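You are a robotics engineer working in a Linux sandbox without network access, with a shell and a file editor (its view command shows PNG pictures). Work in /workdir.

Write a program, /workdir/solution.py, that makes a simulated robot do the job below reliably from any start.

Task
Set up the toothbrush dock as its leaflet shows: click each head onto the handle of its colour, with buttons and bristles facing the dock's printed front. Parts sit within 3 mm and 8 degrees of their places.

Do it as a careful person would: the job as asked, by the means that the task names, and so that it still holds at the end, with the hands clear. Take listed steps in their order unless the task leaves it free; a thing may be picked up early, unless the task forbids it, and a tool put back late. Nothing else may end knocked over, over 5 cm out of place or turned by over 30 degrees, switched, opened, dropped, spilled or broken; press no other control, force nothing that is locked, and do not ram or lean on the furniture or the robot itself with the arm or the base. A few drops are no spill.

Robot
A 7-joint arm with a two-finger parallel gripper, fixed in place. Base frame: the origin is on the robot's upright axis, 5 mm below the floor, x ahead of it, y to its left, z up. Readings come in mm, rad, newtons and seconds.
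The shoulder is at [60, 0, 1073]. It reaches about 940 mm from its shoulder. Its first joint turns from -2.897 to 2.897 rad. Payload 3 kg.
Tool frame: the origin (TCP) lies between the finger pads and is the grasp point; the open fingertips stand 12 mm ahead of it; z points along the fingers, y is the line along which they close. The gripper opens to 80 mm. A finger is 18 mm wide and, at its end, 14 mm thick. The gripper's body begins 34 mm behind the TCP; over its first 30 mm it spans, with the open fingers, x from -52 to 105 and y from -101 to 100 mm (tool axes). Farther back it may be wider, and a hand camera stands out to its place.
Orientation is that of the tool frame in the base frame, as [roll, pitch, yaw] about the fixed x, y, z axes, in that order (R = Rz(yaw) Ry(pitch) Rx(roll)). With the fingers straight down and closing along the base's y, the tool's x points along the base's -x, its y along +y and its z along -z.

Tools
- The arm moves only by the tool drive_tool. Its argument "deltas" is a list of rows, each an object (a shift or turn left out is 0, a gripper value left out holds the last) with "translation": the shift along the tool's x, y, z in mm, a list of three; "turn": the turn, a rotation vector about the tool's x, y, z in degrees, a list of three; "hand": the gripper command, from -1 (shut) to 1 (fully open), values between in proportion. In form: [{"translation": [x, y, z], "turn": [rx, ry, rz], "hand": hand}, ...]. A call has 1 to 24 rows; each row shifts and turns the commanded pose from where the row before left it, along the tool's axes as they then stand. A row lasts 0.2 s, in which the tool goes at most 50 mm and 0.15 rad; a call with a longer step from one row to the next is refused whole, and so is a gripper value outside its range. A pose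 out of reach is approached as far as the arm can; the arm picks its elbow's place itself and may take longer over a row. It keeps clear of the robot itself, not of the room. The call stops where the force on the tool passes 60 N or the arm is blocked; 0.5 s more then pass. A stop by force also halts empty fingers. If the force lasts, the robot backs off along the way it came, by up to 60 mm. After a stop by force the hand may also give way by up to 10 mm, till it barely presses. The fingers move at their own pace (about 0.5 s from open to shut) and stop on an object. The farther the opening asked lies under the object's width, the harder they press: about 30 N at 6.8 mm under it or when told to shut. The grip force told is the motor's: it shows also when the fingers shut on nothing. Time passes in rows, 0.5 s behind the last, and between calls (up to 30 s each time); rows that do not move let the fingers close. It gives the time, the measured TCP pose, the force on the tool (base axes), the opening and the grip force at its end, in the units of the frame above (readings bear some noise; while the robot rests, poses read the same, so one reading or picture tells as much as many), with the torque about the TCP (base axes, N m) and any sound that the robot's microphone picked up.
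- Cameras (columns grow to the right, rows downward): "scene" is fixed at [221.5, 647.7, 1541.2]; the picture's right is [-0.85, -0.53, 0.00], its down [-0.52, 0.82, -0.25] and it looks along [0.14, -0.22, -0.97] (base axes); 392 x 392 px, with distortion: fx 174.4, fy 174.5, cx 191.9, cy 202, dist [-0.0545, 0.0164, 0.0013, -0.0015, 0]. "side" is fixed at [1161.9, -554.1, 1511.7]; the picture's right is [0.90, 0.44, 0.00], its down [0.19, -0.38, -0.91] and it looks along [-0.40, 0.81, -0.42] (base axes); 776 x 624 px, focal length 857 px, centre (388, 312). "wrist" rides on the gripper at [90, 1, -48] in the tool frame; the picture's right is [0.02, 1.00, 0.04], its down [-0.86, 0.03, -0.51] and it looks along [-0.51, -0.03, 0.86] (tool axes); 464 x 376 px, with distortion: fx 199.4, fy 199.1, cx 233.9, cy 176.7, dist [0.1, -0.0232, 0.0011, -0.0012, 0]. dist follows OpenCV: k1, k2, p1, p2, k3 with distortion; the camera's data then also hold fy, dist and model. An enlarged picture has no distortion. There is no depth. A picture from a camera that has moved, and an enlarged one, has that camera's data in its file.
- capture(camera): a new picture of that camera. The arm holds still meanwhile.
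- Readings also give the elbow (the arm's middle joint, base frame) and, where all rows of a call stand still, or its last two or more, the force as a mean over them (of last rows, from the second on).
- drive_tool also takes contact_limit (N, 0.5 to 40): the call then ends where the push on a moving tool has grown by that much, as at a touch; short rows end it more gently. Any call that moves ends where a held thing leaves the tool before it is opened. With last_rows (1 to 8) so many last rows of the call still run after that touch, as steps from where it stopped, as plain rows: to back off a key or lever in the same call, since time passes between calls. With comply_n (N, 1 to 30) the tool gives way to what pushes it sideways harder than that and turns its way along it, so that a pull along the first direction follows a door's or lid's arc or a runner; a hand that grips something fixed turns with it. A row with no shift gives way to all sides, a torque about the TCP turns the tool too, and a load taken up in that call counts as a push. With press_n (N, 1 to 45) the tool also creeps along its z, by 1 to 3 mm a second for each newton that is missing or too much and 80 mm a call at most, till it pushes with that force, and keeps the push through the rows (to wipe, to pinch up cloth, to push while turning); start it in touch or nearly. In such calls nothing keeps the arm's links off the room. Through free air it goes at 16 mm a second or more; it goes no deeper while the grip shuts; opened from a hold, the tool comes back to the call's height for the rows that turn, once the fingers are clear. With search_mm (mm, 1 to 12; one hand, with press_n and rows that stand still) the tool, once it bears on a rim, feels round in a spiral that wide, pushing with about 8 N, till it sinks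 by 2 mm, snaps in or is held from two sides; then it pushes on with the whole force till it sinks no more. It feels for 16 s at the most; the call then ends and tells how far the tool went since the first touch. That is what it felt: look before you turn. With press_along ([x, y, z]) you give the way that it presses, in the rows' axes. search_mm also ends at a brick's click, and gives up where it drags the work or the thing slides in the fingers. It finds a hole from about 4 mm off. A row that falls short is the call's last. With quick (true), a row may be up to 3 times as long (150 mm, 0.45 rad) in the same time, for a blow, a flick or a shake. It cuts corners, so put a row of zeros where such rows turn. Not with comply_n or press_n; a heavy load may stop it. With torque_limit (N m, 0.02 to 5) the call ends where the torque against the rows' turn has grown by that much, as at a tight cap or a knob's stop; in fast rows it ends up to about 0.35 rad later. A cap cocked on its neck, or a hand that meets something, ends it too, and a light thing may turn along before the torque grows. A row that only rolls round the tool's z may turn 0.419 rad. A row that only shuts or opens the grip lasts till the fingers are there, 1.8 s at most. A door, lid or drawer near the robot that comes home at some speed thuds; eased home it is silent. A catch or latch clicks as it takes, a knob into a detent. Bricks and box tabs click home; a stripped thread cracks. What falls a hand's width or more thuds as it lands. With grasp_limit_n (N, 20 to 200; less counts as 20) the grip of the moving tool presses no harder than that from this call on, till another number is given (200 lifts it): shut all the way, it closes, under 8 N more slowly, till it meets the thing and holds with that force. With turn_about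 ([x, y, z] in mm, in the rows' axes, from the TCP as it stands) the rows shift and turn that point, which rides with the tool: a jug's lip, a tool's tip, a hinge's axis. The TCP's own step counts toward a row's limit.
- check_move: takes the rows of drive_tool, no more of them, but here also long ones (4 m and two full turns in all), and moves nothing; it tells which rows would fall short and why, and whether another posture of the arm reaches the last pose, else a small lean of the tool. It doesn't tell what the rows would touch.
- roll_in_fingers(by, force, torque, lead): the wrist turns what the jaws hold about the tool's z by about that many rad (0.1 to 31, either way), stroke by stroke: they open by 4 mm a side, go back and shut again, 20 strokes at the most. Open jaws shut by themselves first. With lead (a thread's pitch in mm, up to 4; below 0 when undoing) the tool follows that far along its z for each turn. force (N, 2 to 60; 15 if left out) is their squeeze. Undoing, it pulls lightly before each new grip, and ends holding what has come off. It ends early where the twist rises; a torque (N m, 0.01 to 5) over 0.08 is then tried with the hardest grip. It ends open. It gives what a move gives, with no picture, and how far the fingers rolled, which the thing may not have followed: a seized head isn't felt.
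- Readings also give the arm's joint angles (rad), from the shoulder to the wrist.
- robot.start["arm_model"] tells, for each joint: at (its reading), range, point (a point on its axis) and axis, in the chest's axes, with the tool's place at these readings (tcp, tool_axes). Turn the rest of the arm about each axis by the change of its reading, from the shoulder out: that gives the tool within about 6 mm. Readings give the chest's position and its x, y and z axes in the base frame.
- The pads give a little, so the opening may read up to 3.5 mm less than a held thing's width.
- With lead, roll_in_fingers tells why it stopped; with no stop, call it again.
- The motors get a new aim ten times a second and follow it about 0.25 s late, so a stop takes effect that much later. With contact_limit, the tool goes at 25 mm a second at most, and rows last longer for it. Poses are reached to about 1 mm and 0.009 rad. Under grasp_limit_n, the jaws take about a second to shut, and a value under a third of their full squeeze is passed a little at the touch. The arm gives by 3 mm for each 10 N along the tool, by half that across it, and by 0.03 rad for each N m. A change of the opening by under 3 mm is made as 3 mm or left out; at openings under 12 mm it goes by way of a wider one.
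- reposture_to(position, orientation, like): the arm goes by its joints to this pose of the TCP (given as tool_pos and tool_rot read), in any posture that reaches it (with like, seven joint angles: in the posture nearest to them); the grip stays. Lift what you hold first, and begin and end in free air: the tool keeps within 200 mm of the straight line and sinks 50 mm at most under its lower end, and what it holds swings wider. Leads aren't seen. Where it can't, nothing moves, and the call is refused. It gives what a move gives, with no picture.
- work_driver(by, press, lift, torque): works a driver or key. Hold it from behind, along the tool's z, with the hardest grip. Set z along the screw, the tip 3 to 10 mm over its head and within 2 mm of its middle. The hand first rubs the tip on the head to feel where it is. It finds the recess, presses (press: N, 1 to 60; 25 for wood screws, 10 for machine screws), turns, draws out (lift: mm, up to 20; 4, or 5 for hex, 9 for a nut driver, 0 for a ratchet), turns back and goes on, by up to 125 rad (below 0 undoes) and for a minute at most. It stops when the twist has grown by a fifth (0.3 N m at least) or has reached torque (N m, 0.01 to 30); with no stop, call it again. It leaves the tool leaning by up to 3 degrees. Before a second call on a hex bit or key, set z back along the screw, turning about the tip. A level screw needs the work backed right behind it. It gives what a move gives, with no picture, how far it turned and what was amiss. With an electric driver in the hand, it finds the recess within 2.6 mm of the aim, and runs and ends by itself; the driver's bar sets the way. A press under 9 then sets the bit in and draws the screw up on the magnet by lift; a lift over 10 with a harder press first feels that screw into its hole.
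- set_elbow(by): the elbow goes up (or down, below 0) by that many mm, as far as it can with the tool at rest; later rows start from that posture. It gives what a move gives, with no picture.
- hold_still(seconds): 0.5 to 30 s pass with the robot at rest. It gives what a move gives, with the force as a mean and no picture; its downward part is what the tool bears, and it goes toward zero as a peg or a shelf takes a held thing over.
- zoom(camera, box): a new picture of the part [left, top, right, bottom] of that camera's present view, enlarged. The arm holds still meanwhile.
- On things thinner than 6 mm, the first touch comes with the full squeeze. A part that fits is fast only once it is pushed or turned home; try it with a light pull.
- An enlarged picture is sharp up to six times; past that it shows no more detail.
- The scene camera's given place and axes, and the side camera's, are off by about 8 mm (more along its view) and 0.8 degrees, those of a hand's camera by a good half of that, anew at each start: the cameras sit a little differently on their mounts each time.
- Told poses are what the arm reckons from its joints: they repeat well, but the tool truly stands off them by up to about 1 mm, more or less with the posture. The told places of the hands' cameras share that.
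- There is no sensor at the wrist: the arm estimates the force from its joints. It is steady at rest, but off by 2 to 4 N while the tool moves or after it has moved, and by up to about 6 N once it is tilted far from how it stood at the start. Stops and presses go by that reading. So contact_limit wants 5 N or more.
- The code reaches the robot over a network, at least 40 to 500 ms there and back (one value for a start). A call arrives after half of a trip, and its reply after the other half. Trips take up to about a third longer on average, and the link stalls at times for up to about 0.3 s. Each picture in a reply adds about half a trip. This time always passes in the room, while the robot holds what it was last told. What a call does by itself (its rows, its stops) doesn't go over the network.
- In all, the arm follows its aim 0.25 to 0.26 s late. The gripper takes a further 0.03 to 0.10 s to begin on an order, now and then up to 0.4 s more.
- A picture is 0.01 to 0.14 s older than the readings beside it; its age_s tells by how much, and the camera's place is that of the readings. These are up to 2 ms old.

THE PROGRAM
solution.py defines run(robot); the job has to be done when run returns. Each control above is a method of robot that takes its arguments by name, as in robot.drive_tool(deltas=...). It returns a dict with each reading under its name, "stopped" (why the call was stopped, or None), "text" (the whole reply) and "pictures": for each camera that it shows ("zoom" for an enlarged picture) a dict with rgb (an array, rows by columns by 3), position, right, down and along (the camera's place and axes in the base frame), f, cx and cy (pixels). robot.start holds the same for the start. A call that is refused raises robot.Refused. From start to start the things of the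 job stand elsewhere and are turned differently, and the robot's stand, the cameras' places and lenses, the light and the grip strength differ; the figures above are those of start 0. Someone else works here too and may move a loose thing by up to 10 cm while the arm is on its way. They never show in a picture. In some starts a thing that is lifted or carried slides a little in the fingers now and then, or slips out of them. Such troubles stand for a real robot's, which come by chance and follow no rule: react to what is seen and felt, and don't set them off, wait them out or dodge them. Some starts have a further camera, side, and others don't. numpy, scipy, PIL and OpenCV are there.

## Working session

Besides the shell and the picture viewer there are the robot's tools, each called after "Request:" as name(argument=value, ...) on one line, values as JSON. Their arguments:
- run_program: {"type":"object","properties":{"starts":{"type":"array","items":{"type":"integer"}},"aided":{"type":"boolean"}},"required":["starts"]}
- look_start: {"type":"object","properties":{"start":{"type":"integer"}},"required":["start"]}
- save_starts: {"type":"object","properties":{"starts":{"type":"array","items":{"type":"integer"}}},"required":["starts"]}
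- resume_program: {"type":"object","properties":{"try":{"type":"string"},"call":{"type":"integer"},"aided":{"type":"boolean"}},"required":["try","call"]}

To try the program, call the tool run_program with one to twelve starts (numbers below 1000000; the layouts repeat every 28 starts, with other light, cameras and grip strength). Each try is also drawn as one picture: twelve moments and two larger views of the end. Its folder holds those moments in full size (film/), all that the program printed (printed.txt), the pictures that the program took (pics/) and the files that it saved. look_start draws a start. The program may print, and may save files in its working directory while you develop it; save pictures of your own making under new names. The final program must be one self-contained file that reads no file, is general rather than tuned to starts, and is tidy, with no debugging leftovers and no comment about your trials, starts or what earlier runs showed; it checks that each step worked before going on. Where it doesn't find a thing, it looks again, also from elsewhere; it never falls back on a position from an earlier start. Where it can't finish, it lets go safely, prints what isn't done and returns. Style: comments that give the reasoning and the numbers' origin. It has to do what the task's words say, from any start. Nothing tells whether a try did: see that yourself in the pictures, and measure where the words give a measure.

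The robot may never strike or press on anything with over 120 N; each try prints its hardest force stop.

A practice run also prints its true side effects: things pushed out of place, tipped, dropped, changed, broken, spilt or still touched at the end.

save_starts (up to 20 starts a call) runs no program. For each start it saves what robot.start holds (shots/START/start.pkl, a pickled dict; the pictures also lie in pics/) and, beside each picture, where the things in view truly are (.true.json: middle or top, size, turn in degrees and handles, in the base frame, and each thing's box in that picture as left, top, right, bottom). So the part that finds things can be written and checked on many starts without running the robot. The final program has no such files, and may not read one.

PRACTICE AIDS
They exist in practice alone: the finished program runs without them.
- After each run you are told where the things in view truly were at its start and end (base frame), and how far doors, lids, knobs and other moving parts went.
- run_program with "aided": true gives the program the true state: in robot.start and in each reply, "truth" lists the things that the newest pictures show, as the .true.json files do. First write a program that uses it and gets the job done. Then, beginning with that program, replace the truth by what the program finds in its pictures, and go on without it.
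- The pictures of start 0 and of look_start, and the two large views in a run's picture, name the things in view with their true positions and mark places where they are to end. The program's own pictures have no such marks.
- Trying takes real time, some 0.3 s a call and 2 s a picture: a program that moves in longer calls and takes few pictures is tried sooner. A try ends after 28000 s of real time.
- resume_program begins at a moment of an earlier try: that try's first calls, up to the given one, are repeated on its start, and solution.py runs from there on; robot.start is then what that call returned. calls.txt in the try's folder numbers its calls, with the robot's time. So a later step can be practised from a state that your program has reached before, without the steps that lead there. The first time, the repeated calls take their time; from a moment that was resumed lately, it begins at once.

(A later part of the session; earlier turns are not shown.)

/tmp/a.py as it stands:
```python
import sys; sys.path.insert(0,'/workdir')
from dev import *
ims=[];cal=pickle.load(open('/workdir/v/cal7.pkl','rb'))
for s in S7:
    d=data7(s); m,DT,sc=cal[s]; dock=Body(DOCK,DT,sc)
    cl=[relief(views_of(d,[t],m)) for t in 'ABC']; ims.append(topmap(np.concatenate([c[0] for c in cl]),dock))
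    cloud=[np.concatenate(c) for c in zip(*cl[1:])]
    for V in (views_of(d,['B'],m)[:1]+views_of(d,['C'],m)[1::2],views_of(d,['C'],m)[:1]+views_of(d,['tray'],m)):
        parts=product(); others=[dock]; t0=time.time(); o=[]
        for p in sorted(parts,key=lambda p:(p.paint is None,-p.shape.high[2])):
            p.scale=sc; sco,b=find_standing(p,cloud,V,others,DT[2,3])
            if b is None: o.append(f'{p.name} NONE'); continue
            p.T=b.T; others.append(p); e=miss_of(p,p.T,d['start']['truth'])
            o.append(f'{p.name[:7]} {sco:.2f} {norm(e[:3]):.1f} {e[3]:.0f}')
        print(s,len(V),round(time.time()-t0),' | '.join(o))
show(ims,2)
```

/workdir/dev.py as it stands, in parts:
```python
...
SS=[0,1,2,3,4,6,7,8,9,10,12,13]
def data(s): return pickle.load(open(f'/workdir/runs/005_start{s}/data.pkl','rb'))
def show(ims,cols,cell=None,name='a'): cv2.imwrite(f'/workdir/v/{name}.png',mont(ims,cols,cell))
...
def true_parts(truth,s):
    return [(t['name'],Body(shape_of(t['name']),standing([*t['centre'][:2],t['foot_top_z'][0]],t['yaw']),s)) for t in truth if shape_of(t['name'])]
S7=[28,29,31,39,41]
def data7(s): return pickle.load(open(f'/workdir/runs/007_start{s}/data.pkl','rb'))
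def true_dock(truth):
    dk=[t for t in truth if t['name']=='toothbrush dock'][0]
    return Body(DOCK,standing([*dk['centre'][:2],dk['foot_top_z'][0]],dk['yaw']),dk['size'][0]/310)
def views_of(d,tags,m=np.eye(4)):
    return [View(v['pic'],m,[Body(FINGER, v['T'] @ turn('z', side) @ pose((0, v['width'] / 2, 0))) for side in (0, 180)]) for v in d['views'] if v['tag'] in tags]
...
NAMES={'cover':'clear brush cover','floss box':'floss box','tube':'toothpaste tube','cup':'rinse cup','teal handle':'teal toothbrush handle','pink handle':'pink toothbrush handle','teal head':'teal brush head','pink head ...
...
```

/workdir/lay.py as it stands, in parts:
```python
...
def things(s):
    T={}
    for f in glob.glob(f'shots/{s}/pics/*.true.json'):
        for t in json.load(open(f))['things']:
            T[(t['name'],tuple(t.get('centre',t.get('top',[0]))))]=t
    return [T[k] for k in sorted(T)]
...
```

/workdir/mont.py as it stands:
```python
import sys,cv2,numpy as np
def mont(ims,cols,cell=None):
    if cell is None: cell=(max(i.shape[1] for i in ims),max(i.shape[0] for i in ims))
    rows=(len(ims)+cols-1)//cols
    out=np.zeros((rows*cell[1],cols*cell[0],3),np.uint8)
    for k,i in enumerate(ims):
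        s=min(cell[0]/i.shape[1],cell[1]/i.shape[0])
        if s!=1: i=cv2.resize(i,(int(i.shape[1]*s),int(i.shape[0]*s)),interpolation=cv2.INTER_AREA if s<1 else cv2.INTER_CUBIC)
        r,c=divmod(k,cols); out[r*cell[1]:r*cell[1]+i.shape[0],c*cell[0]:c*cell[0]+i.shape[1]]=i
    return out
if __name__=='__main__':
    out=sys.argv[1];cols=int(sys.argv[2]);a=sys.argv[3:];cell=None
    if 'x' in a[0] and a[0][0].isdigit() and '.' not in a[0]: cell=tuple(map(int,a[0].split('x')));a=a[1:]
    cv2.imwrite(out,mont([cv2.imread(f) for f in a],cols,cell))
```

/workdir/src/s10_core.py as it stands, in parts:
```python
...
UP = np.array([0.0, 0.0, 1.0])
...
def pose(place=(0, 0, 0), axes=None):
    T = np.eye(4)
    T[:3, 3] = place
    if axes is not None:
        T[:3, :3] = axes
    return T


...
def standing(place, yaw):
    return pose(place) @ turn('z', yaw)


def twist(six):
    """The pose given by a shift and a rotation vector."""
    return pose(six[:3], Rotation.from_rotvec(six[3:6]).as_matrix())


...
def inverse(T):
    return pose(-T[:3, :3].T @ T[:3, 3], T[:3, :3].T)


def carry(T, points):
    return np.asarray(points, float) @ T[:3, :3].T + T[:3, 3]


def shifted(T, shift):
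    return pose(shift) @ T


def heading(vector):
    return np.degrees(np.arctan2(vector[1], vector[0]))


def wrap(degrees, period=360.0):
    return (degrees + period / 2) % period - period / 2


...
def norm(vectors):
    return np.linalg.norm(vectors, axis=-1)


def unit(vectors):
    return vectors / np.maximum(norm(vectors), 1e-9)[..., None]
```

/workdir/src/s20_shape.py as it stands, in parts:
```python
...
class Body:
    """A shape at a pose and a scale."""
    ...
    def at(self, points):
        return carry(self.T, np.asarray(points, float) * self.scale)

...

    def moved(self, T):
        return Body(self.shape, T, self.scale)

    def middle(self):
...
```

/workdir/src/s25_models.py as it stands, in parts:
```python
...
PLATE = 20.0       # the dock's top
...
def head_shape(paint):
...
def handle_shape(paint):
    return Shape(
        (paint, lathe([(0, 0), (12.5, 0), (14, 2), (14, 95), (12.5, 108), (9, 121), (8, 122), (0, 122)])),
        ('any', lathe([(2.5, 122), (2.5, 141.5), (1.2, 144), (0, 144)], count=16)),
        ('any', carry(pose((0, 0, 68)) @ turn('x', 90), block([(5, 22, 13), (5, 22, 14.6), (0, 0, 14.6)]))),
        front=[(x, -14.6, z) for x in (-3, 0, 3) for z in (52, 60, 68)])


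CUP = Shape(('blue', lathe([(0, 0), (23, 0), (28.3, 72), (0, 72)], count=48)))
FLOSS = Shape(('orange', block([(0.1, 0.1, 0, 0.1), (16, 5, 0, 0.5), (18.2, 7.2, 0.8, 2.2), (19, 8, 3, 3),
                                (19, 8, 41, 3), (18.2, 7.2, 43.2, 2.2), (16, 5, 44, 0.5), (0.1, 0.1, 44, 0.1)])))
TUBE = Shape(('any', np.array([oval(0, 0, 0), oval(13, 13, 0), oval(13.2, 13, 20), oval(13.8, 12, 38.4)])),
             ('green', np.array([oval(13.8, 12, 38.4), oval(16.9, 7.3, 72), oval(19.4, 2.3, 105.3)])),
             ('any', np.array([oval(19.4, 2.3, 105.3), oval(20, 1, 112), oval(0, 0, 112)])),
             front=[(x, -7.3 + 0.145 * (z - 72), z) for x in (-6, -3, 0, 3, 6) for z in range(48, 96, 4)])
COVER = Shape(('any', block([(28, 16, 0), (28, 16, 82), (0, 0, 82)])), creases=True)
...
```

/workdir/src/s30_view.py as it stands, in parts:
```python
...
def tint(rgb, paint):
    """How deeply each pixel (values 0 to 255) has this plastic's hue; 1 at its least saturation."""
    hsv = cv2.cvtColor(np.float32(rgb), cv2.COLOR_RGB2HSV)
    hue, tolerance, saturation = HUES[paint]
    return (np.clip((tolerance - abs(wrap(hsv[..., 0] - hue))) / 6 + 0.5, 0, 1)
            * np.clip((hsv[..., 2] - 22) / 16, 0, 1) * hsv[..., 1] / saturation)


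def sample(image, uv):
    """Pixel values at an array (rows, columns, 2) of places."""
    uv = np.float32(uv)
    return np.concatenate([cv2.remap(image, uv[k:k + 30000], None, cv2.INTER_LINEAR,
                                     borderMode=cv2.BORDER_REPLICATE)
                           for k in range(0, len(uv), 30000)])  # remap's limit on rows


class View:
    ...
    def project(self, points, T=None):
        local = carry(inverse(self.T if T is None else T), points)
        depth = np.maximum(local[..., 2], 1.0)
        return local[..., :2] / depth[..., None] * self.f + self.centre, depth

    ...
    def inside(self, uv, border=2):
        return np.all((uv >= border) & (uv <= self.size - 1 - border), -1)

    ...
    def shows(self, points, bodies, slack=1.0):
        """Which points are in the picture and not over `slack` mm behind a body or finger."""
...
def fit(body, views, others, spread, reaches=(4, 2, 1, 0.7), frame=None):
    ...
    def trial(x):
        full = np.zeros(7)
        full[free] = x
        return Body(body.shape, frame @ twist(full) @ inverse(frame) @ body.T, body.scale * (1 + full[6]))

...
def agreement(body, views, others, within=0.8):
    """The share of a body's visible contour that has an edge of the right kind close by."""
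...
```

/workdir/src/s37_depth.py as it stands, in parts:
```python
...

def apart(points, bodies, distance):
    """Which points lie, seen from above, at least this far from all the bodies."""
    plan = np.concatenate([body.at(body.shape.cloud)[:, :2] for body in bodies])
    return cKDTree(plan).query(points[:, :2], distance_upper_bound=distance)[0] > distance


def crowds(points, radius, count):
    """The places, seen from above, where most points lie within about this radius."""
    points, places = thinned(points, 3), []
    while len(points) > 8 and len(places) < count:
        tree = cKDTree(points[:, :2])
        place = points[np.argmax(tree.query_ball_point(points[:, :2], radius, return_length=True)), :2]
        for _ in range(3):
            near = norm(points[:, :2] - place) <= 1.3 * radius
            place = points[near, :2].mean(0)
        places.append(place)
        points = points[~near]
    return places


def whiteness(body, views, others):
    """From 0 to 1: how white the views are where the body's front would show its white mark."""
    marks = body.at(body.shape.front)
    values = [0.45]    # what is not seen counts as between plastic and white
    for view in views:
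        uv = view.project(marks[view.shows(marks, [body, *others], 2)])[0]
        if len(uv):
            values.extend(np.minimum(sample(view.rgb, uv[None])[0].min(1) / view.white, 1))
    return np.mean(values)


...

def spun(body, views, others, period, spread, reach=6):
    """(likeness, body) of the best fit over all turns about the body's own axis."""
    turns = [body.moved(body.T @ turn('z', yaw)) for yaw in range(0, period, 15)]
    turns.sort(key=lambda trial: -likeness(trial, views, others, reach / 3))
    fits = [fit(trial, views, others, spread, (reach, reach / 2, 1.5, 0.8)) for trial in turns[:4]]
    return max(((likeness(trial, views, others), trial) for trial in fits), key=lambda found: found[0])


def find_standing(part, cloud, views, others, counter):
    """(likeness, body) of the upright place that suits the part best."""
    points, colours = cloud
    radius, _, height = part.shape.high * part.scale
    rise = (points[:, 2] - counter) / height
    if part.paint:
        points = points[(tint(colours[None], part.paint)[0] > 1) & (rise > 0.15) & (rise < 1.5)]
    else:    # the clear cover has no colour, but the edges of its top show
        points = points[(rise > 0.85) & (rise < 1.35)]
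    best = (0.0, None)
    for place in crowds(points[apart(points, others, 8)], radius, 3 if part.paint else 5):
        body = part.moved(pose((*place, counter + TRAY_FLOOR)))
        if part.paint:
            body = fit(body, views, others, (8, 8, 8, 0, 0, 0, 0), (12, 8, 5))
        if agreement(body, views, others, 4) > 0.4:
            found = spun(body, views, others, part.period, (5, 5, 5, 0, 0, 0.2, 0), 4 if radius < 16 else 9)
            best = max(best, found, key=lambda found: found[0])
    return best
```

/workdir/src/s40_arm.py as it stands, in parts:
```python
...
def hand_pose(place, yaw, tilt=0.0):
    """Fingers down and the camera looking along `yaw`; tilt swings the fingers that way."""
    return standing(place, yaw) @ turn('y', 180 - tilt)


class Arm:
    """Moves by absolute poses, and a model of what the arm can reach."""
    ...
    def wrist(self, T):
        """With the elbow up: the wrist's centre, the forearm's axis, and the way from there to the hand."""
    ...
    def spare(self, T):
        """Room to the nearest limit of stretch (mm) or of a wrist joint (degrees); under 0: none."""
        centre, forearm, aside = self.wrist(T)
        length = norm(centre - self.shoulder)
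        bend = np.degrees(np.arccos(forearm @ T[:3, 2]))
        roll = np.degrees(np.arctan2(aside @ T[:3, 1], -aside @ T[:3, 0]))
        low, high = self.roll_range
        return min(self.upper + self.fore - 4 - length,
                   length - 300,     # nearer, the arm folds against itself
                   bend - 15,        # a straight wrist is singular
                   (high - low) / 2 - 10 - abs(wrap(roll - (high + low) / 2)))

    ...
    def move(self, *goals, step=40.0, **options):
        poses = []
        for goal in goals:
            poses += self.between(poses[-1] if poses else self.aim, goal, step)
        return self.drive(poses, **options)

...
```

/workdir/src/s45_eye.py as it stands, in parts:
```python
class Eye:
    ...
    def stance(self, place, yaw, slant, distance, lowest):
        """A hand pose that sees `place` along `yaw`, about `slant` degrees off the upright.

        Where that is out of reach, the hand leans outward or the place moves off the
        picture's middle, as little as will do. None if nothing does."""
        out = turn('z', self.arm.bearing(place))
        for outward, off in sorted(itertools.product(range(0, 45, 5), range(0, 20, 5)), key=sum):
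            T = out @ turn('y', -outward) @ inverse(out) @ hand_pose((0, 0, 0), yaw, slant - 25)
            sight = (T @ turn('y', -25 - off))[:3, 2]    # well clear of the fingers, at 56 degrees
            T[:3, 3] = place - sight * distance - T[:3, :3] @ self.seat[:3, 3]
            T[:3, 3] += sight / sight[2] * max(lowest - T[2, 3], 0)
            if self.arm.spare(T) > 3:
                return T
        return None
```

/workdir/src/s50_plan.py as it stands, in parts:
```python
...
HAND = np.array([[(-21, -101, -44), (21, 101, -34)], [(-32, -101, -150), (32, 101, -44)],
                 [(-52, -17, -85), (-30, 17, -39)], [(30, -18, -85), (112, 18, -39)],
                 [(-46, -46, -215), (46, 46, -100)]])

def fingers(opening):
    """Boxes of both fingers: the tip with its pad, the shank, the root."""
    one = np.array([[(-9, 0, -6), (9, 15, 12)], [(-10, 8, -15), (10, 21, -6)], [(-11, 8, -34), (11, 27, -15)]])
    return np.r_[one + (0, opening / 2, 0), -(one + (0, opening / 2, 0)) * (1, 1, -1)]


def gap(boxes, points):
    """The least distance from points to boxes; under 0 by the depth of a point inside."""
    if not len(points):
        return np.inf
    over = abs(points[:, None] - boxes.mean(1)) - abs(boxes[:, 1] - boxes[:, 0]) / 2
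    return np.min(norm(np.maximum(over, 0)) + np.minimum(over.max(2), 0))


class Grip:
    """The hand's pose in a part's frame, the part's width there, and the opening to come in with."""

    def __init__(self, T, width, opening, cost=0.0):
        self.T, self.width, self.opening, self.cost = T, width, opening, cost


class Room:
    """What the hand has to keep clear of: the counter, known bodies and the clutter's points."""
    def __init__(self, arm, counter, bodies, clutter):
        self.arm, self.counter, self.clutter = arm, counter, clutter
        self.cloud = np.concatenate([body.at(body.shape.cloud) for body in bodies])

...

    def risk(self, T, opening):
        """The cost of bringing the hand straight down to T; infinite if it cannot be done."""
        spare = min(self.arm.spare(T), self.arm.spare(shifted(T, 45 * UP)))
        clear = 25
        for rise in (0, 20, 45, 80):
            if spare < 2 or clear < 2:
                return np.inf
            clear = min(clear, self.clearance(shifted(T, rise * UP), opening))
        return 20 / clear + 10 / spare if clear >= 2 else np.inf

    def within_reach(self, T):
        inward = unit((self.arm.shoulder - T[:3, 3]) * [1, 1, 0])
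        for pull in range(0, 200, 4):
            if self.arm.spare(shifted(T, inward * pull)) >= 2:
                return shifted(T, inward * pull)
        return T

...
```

View /workdir/v/a.png

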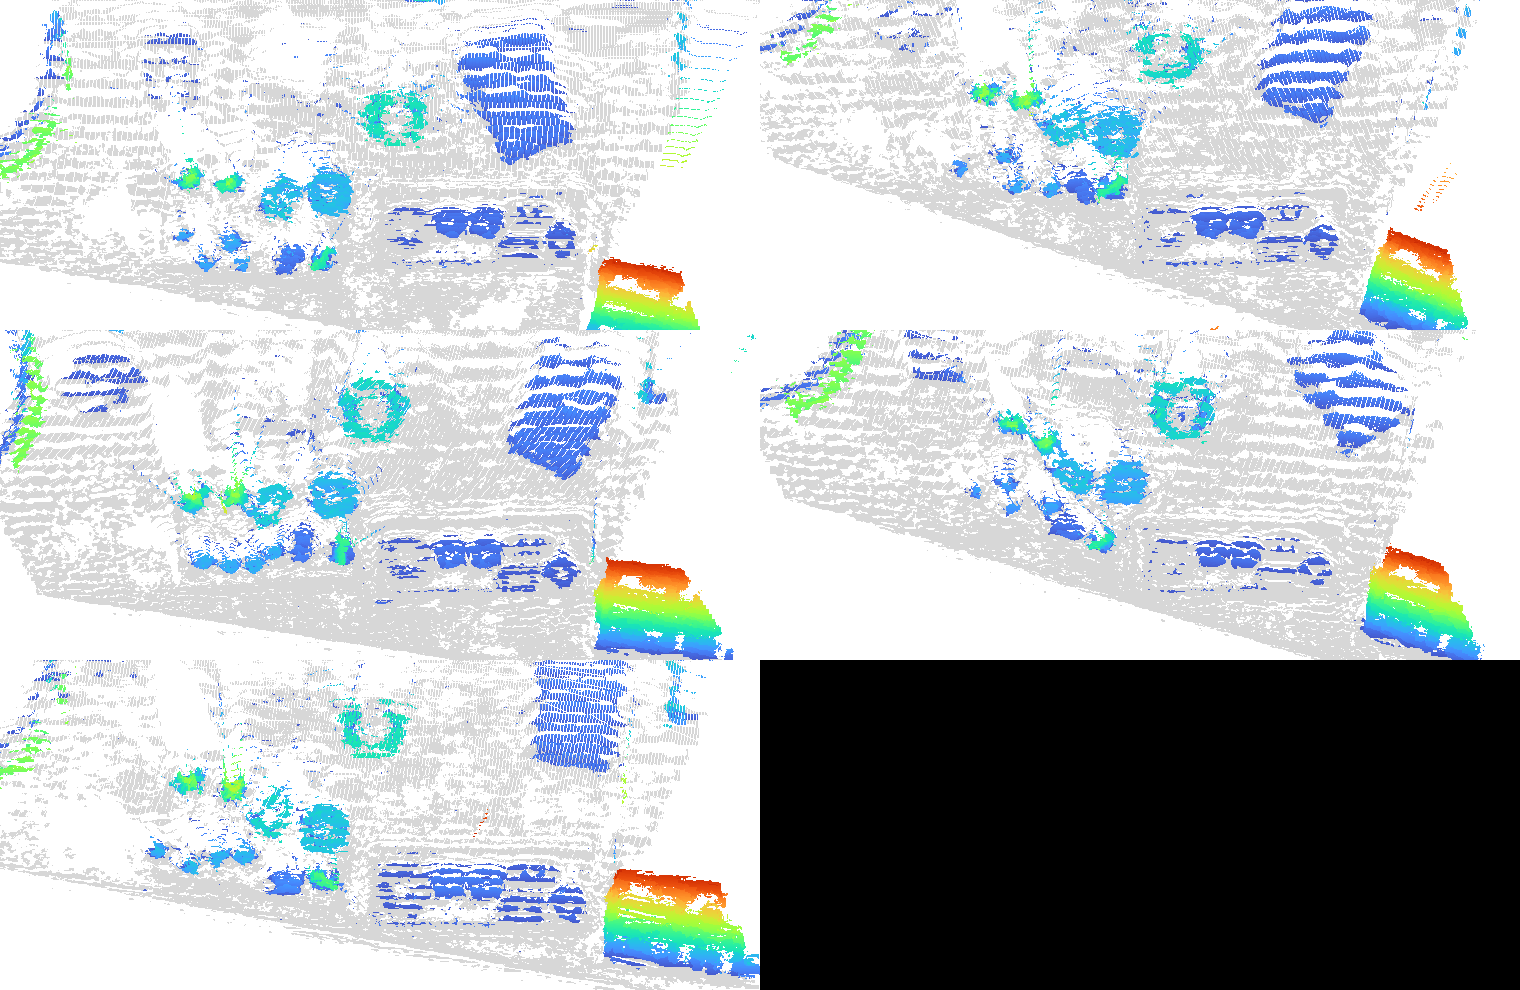

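```bash
cd /workdir && python3 - <<'E'
p='/workdir/src/s37_depth.py'; s=open(p).read()
old=s[s.index("def apart("):s.index("def crowds(")]
new='''def apart(points, bodies, distance):
    """Which points lie at least this far from all the bodies."""
    cloud = np.concatenate([body.cloud() for body in bodies])
    return cKDTree(cloud).query(points, distance_upper_bound=distance)[0] > distance


'''
s=s.replace(old,new)
old=s[s.index("def whiteness("):s.index("def spun(")]
new='''def whiteness(part, views, others):
    """From 0 to 1: how white the views are where the part's front would show its white mark."""
    marks = part.at(part.shape.front)
    values = [0.1] * max(len(marks), 1)    # a hidden front is likelier than one of plain plastic
    for view in views:
        uv = view.project(marks[view.shows(marks, [part, *others], 2)])[0]
        if len(uv):
            rgb = sample(view.rgb, uv[None])
            values.extend((np.minimum(rgb.min(2) / view.white, 1) * np.maximum(1 - tint(rgb, part.paint), 0))[0])
    return np.mean(values)


def likeness(part, views, others, within=0.8):
    return agreement(part, views, others, within) * (0.9 + whiteness(part, views, others))


'''
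s=s.replace(old,new)
s=s.replace("def spun(body, views, others, period, spread, reach=6):","def spun(body, views, others, spread, reach=6):").replace("range(0, period, 15)","range(0, body.period, 15)")
old=s[s.index("        if agreement(body, views, others, 4)"):s.index("    return best")]
s=s.replace(old,'''        found = spun(body, views, others, (5, 5, 5, 0, 0, 0.2, 0), 4 if radius < 16 else 9)
        best = max(best, found, key=lambda found: found[0])
''')
open(p,'w').write(s)
p='/workdir/src/s20_shape.py'; s=open(p).read()
s=s.replace('''    def moved(self, T):
        return Body(self.shape, T, self.scale)
''','''    def moved(self, T, growth=0.0):
        twin = copy.copy(self)
        twin.T, twin.scale = T, self.scale * (1 + growth)
        return twin

    def cloud(self):
        return self.at(self.shape.cloud)
'''); open(p,'w').write(s)
p='/workdir/src/s30_view.py'; s=open(p).read()
s=s.replace("return Body(body.shape, frame @ twist(full) @ inverse(frame) @ body.T, body.scale * (1 + full[6]))","return body.moved(frame @ twist(full) @ inverse(frame) @ body.T, full[6])"); open(p,'w').write(s)
p='/workdir/src/s10_core.py'; s=open(p).read(); open(p,'w').write("import copy\n"+s)
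p='/workdir/src/s40_arm.py'; s=open(p).read()
s=s.replace("""                   length - 300,     # nearer, the arm folds against itself
""","""                   # Nearer, the arm folds up and the elbow swings out behind.
                   (centre - self.shoulder) @ unit((T[:3, 3] - self.shoulder) * [1, 1, 0]) - 240,
"""); open(p,'w').write(s)
p='/workdir/src/s45_eye.py'; s=open(p).read()
s=s.replace("sorted(itertools.product(range(0, 45, 5), range(0, 20, 5)), key=sum)","sorted(itertools.product(range(-25, 45, 5), range(0, 20, 5)), key=lambda a: abs(a[0]) + a[1])"); open(p,'w').write(s)
p='/workdir/src/s50_plan.py'; s=open(p).read()
old=s[s.index("def gap("):s.index("class Grip")]
s=s.replace(old,'''def gap(boxes, points, most=25):
    """The least distance from points to boxes, counted up to `most`; under 0 for a point inside."""
    points = points[np.all((points > boxes.min((0, 1)) - most) & (points < boxes.max((0, 1)) + most), 1)]
    for a, b in boxes:
        over = abs(points - (a + b) / 2) - abs(b - a) / 2
        over = over[over.max(1) < most]
        most = np.min(norm(np.maximum(over, 0)) + np.minimum(over.max(1), 0), initial=most)
    return most


''')
old=s[s.index("        self.cloud = np.concatenate([body.at"):s.index("    def risk(")]
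s=s.replace(old,'''        self.cloud = np.concatenate([body.cloud() for body in bodies])

    def clearance(self, T, opening, load=()):
        """Free mm round the hand and the boxes of what it holds, counted up to 25."""
        boxes = np.array([*HAND, *fingers(opening), *load])
        lows = T[2, 3] + np.minimum(boxes[:, 0] * T[2, :3], boxes[:, 1] * T[2, :3]).sum(1)
        known, clutter = (points[(points[:, 2] > lows.min() - 25) & (abs(points[:, 0] - T[0, 3]) < 250)
                                 & (abs(points[:, 1] - T[1, 3]) < 250)] for points in (self.cloud, self.clutter))
        # The wrist's two joints make a lump of about 80 mm round their centre.
        unsure = min(gap(boxes, carry(inverse(T), clutter), 50),
                     np.min(norm(clutter - self.arm.wrist(T)[0]), initial=np.inf) - 80)
        return min(gap(boxes, carry(inverse(T), known)), unsure / 2,    # clutter is known less well
                   (lows.min() - self.counter) * 2, lows[:len(HAND)].min() - self.counter - PLATE)

''')
s=s.replace("for pull in range(0, 200, 4):","for pull in sorted(range(-120, 200, 5), key=abs):")
s+='''def plan(room, part, goals, rests):
    """(cost, grip, place) of the part's next move: to a goal, or by way of one of the rests.

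    A part that stands turned the wrong way may have no grip that is free at both ends.
    It is then set down at a rest, turned as suits, and taken anew."""
    def ranked(places):
        risks = ((grip.cost + room.risk(T @ grip.T, grip.opening), grip) for T in places for grip in grips)
        return sorted((option for option in risks if option[0] < np.inf), key=lambda option: option[0])

    def best_move(options, places):
        best = (np.inf, None, None)
        for (cost, grip), T in itertools.product(options, places):
            if cost + 1 < best[0]:    # no risk is much under 1
                best = min(best, (cost + room.risk(T @ grip.T, grip.opening), grip, T), key=lambda move: move[0])
        return best

    grips = list(part.grips())
    taking = ranked([part.T])
    best = best_move(taking, goals)
    if taking and best[0] > taking[0][0] + REGRIP + 3:
        giving = ranked(goals)
        for rest in rests:
            cost, grip, _ = best_move(taking[:6], [rest])
            cost += REGRIP + best_move(giving[:6], [rest])[0]
            best = min(best, (cost, grip, rest), key=lambda move: move[0])
    return best


'''
s=s.replace("\n\ndef fingers(","\nREGRIP = 2.0    # the cost of a second grip; passing something at 10 mm costs as much\n\n\ndef fingers(").replace("]])\n\nREGRIP","]])\nREGRIP")
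open(p,'w').write(s)
E
cat > src/s55_parts.py <<'E'
class Part(Body):
    """A part of the set: where it belongs on the dock, and where the pads may take it.

    seat: its foot's place on the dock. depth: how far it goes into or onto the seat.
    holds: (hand yaws, the pads' middle, the width there, cost) in its own frame.
    period: the turn after which it looks the same. squeeze, push: in N."""

    def __init__(self, name, shape, paint, seat, depth, holds, period=360, squeeze=200, push=12):
        super().__init__(shape)
        self.name, self.paint, self.seat, self.depth = name, paint, np.array(seat, float), depth
        self.holds, self.period, self.squeeze, self.push = holds, period, squeeze, push

    def grips(self):
        for yaws, middle, width, cost in self.holds:
            for yaw, tilt in itertools.product(yaws, range(-50, 51, 10)):
                # The pads' middle lies 3 mm ahead of the TCP.
                T = hand_pose(np.multiply(middle, self.scale), yaw, tilt) @ pose((0, 0, -3))
                if gap(HAND, carry(inverse(T), self.shape.cloud * self.scale), 4) > 3:
                    yield Grip(T, width * self.scale, width * self.scale + 8, cost + (tilt / 22) ** 2)


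def product():
    faces, sides = (0, 180), (90, 270)
    head = [(faces, (0, -2.9, 59), 12.8, 0), (sides, (0, 0, 59), 13, 1)]
    handle = [(range(0, 360, 15), (0, 0, 104), 28, 0), (range(0, 360, 15), (0, 0, 112), 26.5, 1)]
    return [
        Part('first yellow head', head_shape('yellow'), 'yellow', (88, 24, 28), 18, head),
        Part('second yellow head', head_shape('yellow'), 'yellow', (64, 24, 28), 18, head),
        Part('cover', COVER, None, (76, 24, PLATE), 8,
             [(faces, (x, 0, 74), 33.4, abs(x) / 15) for x in (0, -15, 15)] + [(sides, (0, 0, 74), 57.4, 0.5)], 180, 20, 30),
        Part('floss box', FLOSS, 'orange', (62, -33, PLATE), 10,
             [(faces, (x, 0, z), 16, abs(x) / 10 + (z - 36) / 4) for x in (0, -10, 10) for z in (36, 42)]
             + [(sides, (0, 0, z), 38, 1 + (z - 36) / 4) for z in (36, 42)], 180, 30),
        Part('tube', TUBE, 'green', (128, -22, PLATE), 14, [(faces, (0, 0, 90), 12.5, 0), (faces, (0, 0, 100), 9.5, 2)], 360, 20),
        Part('cup', CUP, 'blue', (-112, 0, PLATE), 8, [(range(0, 360, 20), (0, 0, 64), 56.6, 0)], 45, 20),
        Part('teal handle', handle_shape('teal'), 'teal', (-45, 10, PLATE), 22, handle),
        Part('pink handle', handle_shape('pink'), 'pink', (10, 10, PLATE), 22, handle),
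        Part('teal head', head_shape('teal'), 'teal', (-45, 10, PLATE + 122), 22, head, push=45),
        Part('pink head', head_shape('pink'), 'pink', (10, 10, PLATE + 122), 22, head, push=45)]


E
python3 /tmp/a.py > /tmp/a.txt &
cat > /tmp/p.py <<'E'
import sys; sys.path.insert(0,'/workdir')
from dev import *
from lay import things
class R: pass
for s in range(14):
    r=R(); r.start=pickle.load(open(f'/workdir/shots/{s}/start.pkl','rb')); arm=Arm(r); tr=[t for t in things(s) if 'size' in t]
    dock=true_dock(tr); sc=dock.scale; z0=dock.T[2,3]; parts=product()
    for p in parts:
        t=[t for t in tr if t['name']==NAMES.get(p.name,'yellow brush head')][0]; tr.remove(t); p.scale=sc
        p.T=standing([*t['centre'][:2],z0+4*sc],t['yaw'])@pose((0,1.2*('head' in p.name),0))
    cl=carry(dock.T,[[155*sc+x,-120+.36*z,zz] for x in(12,30,50) for z in range(30,290,15) for zz in range(30,z+1,12)])
    t0=time.time(); o=[]
    def pl(p):
        room=Room(arm,z0,[dock]+[q for q in parts if q is not p],cl)
        goals=[dock.T@standing(p.seat*sc,y) for y in range(0,360,p.period)]
        spots=[p.seat] if 'handle' in p.name or p.name=='tube' else [] if p.name in('cover','cup') else [(-112,0,20),(-20,-33,20)]
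        c,g,T=plan(room,p,goals,[dock.T@standing(np.array(q)*sc,y) for q in spots for y in range(0,360,15)])
        return f'{c:.0f}'+('' if any(T is x for x in goals) else '*'),goals[0]
    for p in parts:
        if p.name=='floss box':
            tb=parts[4]; old=tb.T; a,tb.T=pl(tb); o.append(f'(tube {a} floss {pl(p)[0]})'); tb.T=old
        a,p.T=pl(p); o.append(f'{p.name[:7]} {a}')
    print(s,round(time.time()-t0),' | '.join(o),flush=True)
E
OMP_NUM_THREADS=1 python3 /tmp/p.py; wait; cat /tmp/a.txt
```

```text
0 7 first y 9* | second  4 | cover inf* | (tube 8 floss 20*) | floss b 27* | tube 8 | cup 2 | teal ha 4 | pink ha 4 | teal he 3 | pink he 2
1 9 first y 3 | second  10* | cover 5 | (tube 6 floss 16) | floss b 28* | tube 6 | cup 2 | teal ha 3 | pink ha 4 | teal he 2 | pink he 2
2 8 first y 4 | second  9* | cover 6 | (tube inf* floss 21*) | floss b inf* | tube inf* | cup 2 | teal ha 3 | pink ha 3 | teal he 3 | pink he 2
3 8 first y 11* | second  7 | cover 5 | (tube 10 floss 23*) | floss b 25* | tube 10 | cup 2 | teal ha 3 | pink ha 3 | teal he 2 | pink he 2
4 8 first y 7 | second  9* | cover 5 | (tube 7 floss 17*) | floss b 22* | tube 7 | cup 2 | teal ha 3 | pink ha 3 | teal he 2 | pink he 2
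5 6 first y 3 | second  3 | cover 6 | (tube 7 floss 14) | floss b inf* | tube 7 | cup 2 | teal ha 3 | pink ha 3 | teal he 2 | pink he 2
6 8 first y 12* | second  4 | cover 5 | (tube 12 floss 21*) | floss b inf* | tube 12 | cup 2 | teal ha 3 | pink ha 3 | teal he 2 | pink he 2
7 9 first y 6 | second  10* | cover 5 | (tube 14 floss 21*) | floss b inf* | tube 14 | cup 2 | teal ha 3 | pink ha 3 | teal he 2 | pink he 2
8 9 first y inf* | second  12* | cover 7 | (tube 8 floss 21*) | floss b 26* | tube 8 | cup 2 | teal ha 3 | pink ha 3 | teal he 2 | pink he 2
9 8 first y 8 | second  5 | cover 4 | (tube inf* floss 16) | floss b 13 | tube inf* | cup 2 | teal ha 3 | pink ha 3 | teal he 2 | pink he 2
10 5 first y 5 | second  3 | cover 8 | (tube inf* floss 17*) | floss b inf* | tube inf* | cup 2 | teal ha 5 | pink ha 5 | teal he 4 | pink he 2
11 9 first y 10 | second  7 | cover 5 | (tube 11 floss 20*) | floss b 27* | tube 11 | cup 2 | teal ha 3 | pink ha 3 | teal he 2 | pink he 2
12 6 first y 9 | second  5 | cover 4 | (tube inf* floss 22*) | floss b inf* | tube inf* | cup 2 | teal ha 3 | pink ha 4 | teal he 2 | pink he 2
13 8 first y 3 | second  6 | cover 7 | (tube 6 floss 12) | floss b 12 | tube 6 | cup 2 | teal ha 3 | pink ha 3 | teal he 3 | pink he 2
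28 3 7 teal ha 1.10 2.2 146 | pink ha 1.08 1.9 5 | tube 0.86 0.3 -1 | cup 0.92 2.5 20 | first y 1.39 2.5 4 | second  1.30 1.5 -4 | teal he 1.38 1.6 4 | pink he 1.02 1.9 -3 | floss b 0.93 1.3 1 | cover 0.88 2.4 0
28 5 11 teal ha 1.22 1.2 -3 | pink ha 1.16 1.1 -8 | tube 0.89 0.8 -180 | cup 0.73 2.5 5 | first y 1.43 1.1 3 | second  1.36 1.7 -2 | teal he 1.40 1.0 1 | pink he 1.13 1.1 3 | floss b 0.97 1.4 1 | cover 0.83 2.3 0
29 3 7 teal ha 1.10 2.1 110 | pink ha 1.06 2.9 -142 | tube 0.89 1.2 1 | cup 0.85 2.9 5 | first y 1.21 1.7 -7 | second  1.12 1.2 1 | teal he 1.35 2.2 -3 | pink he 1.30 2.0 6 | floss b 0.34 13.3 74 | cover 0.87 2.8 -0
29 5 11 teal ha 1.05 1.7 -2 | pink ha 1.09 1.6 15 | tube 0.92 1.5 0 | cup 0.70 3.1 -1 | first y 1.34 1.6 -3 | second  1.33 2.3 -4 | teal he 1.38 2.1 1 | pink he 1.44 2.0 2 | floss b 0.34 6.1 -29 | cover 0.80 2.7 -1
31 3 8 teal ha 1.17 1.0 -5 | pink ha 1.23 1.3 1 | tube 1.02 0.7 -1 | cup 0.85 1.7 7 | first y 1.30 0.9 4 | second  1.24 1.3 3 | teal he 1.42 1.2 7 | pink he 1.18 0.4 1 | floss b 0.62 2.1 -9 | cover 0.90 1.4 0
31 5 12 teal ha 1.29 0.6 -1 | pink ha 1.28 0.9 -1 | tube 1.01 0.7 -1 | cup 0.72 1.5 -1 | first y 1.33 0.6 -1 | second  1.30 0.9 3 | teal he 1.44 0.7 1 | pink he 1.24 0.1 -1 | floss b 0.39 11.5 -1 | cover 0.83 1.6 0
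39 3 8 teal ha 0.86 2.7 8 | pink ha 1.06 4.0 14 | tube 0.85 2.4 3 | cup 0.80 4.7 8 | first y 1.07 3.2 2 | second  0.83 2.8 0 | teal he 1.24 3.6 -1 | pink he 1.09 2.9 -15 | floss b 0.95 3.3 0 | cover 0.88 3.7 -1
39 1 3 teal ha 0.81 1.7 -13 | pink ha 0.94 3.6 12 | tube 0.82 1.9 -2 | cup 0.83 5.0 16 | first y 1.12 2.1 -2 | second  0.82 2.5 7 | teal he 0.99 2.5 -0 | pink he 0.98 2.2 -15 | floss b 0.50 7.2 30 | cover 0.85 3.1 -1
41 3 9 teal ha 1.05 1.6 -28 | pink ha 0.92 1.7 -153 | tube 0.83 1.8 -0 | cup 0.89 1.1 22 | first y 1.39 1.0 -6 | second  1.18 1.3 -8 | teal he 1.37 1.4 -6 | pink he 1.33 1.4 -1 | floss b 0.90 1.5 0 | cover 0.81 2.2 1
41 5 14 teal ha 1.16 1.2 -6 | pink ha 1.05 0.8 16 | tube 0.97 0.6 0 | cup 0.77 1.3 1 | first y 1.48 1.0 -2 | second  1.44 1.0 -2 | teal he 1.46 0.9 -2 | pink he 1.44 0.5 2 | floss b 0.91 1.0 1 | cover 0.76 1.5 -0
```

```bash
cd /workdir && cat > /tmp/p2.py <<'E'
import sys; sys.path.insert(0,'/workdir')
from dev import *
from lay import things
class R: pass
def setup(s):
    global arm,dock,sc,z0,parts,cl
    r=R(); r.start=pickle.load(open(f'/workdir/shots/{s}/start.pkl','rb')); arm=Arm(r); tr=[t for t in things(s) if 'size' in t]
    dock=true_dock(tr); sc=dock.scale; z0=dock.T[2,3]; parts=product()
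    for p in parts:
        t=[t for t in tr if t['name']==NAMES.get(p.name,'yellow brush head')][0]; tr.remove(t); p.scale=sc
        p.T=standing([*t['centre'][:2],z0+4*sc],t['yaw'])@pose((0,1.2*('head' in p.name),0))
    cl=carry(dock.T,[[155*sc+x,-120+.36*z,zz] for x in(12,30,50) for z in range(30,290,15) for zz in range(30,z+1,12)])
def put(*k):
    for i in k: parts[i].T=dock.T@pose(parts[i].seat*sc)
def opts(i,n=5):
    p=parts[i]; room=Room(arm,z0,[dock]+[q for q in parts if q is not p],cl); r2=Room(arm,z0,[dock]+[q for q in parts if q is not p],cl[:0]); L=[]
    for g in p.grips():
        T=p.T@g.T; c=min(room.clearance(shifted(T,UP*h),g.opening) for h in(0,20,45,80)); sp=min(arm.spare(T),arm.spare(shifted(T,UP*45)))
        L.append((-min(c,sp),round(c,1),round(r2.clearance(T,g.opening),1),round(sp),round(wrap(heading(g.T[:3,1])-90)),round(np.degrees(np.arcsin(-g.T[2,0]))),carry(g.T,[0,0,3])/sc))
    print(p.name)
    for l in sorted(L,key=lambda l:l[0])[:n]: print('   ',*l[1:])
setup(0); put(0,1); opts(2); put(2); opts(2,3); put(3); opts(3); put(4); opts(3,8); opts(4)
setup(8); opts(0); put(1); opts(0,2)
E
python3 /tmp/p2.py; cat > /tmp/b.py <<'E'
import sys; sys.path.insert(0,'/workdir')
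from dev import *
ims=[];cal=pickle.load(open('/workdir/v/cal7.pkl','rb')); cal.update(pickle.load(open('/workdir/v/cal.pkl','rb')))
H={}
for s in S7+SS:
    d=data7(s) if s in S7 else data(s); m,DT,sc=cal[s]; P=true_parts(d['start']['truth'],sc); V=views_of(d,['tray'],m)or views_of(d,['C'],m)
    for n,b in P:
        if 'cover' in n: continue
        c=b.cloud(); c=c[(b.shape.cloud[:,2]>.4*b.shape.high[2])&(b.shape.cloud[:,2]<.85*b.shape.high[2])] if 'head' not in n else c[b.shape.cloud[:,2]<30]
        if 'floss' in n: c=b.cloud()
        rgb=np.concatenate([sample(v.rgb,v.project(c)[0][None])[0][v.shows(c,[q for _,q in P],.2)] for v in V])
        hsv=cv2.cvtColor(rgb[None],cv2.COLOR_RGB2HSV)[0]; hsv=hsv[hsv[:,1]>np.median(hsv[:,1])]
        H.setdefault(n,[]).append(np.median(hsv,0))
        if (s,n) in((28,'toothpaste tube'),(29,'floss box'),(31,'floss box'),(31,'toothpaste tube')):
            for v in V:
                u=v.project(b.middle())[0]; ims.append(cv2.warpAffine(np.uint8(v.rgb[...,::-1]),np.array([[1.6,0,95-1.6*u[0]],[0,1.6,95-1.6*u[1]]]),(190,190)))
for n,h in H.items(): h=np.array(h); print(n,'hue',np.unique(h[:,0].round()),'sat',h[:,1].min().round(2),h[:,1].max().round(2))
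show(ims,8)
E
python3 /tmp/b.py
```

```text
cover
    6.2 6.2 24 90 0 [ 0.  0. 74.]
    5.1 5.1 20 -90 -40 [ 0.  0. 74.]
    13.3 13.3 5 -90 -30 [ 0.  0. 74.]
    4.5 4.5 38 90 10 [ 0.  0. 74.]
    4.5 4.5 29 90 20 [ 0.  0. 74.]
cover
    11.3 11.3 19 0 30 [ 0.  0. 74.]
    11.3 11.3 29 -180 -30 [ 0.  0. 74.]
    11.3 11.3 14 0 10 [-15.   0.  74.]
floss box
    3.2 3.2 42 -180 -50 [-10.   0.  42.]
    3.2 3.2 41 -180 -50 [-10.   0.  36.]
    1.7 1.7 37 -180 -40 [-10.   0.  42.]
    1.7 1.7 37 -180 -40 [-10.   0.  36.]
    1.6 13.5 2 90 30 [ 0.  0. 36.]
floss box
    3.2 3.2 42 -180 -50 [-10.   0.  42.]
    3.2 3.2 41 -180 -50 [-10.   0.  36.]
    1.7 1.7 37 -180 -40 [-10.   0.  42.]
    1.7 1.7 37 -180 -40 [-10.   0.  36.]
    1.6 2.9 2 90 30 [ 0.  0. 36.]
    1.6 3.5 3 90 30 [ 0.  0. 42.]
    1.6 10.8 1 -90 -50 [ 0.  0. 42.]
    1.6 10.9 1 -90 -50 [ 0.  0. 36.]
tube
    13.0 13.7 11 0 40 [  0.   0. 100.]
    11.7 11.7 10 0 40 [ 0.  0. 90.]
    7.5 22.6 21 0 30 [  0.   0. 100.]
    7.5 15.2 21 0 30 [ 0.  0. 90.]
    2.2 21.7 31 0 20 [  0.   0. 100.]
first yellow head
    -0.0 -0.0 13 90 20 [ 0.  0. 59.]
    -0.1 -0.1 11 -90 -30 [ 0.  0. 59.]
    -0.4 -0.4 11 90 30 [ 0.  0. 59.]
    -1.4 -1.4 29 0 0 [ 0.  -2.9 59. ]
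    -1.4 -1.4 40 0 -10 [ 0.  -2.9 59. ]
first yellow head
    -0.0 -0.0 13 90 20 [ 0.  0. 59.]
    -0.1 -0.1 11 90 30 [ 0.  0. 59.]
teal toothbrush handle hue [164. 168. 169. 170. 172. 174. 176. 177. 179. 180. 182. 183. 184. 189.] sat 0.59 0.77
pink toothbrush handle hue [341. 343. 344. 346. 347. 348. 350. 352. 353. 356. 357.] sat 0.37 0.49
yellow brush head hue [39. 40. 42. 43. 44. 45. 46. 48. 49. 50. 51.] sat 0.63 0.85
floss box hue [18. 20. 21. 23. 24. 25. 26. 27. 28. 32.] sat 0.66 0.83
toothpaste tube hue [103. 104. 105. 107. 108. 109. 110. 113. 114. 115. 119. 120. 123. 125.] sat 0.29 0.59
rinse cup hue [210. 214. 215. 216. 217. 218. 219. 220. 221. 223. 225.] sat 0.45 0.64
teal brush head hue [168. 169. 171. 172. 173. 175. 176. 178. 179. 181. 187. 188. 195.] sat 0.46 0.65
pink brush head hue [  3. 337. 342. 343. 346. 347. 348. 349. 350. 351. 352. 353. 354. 356.] sat 0.36 0.47
```

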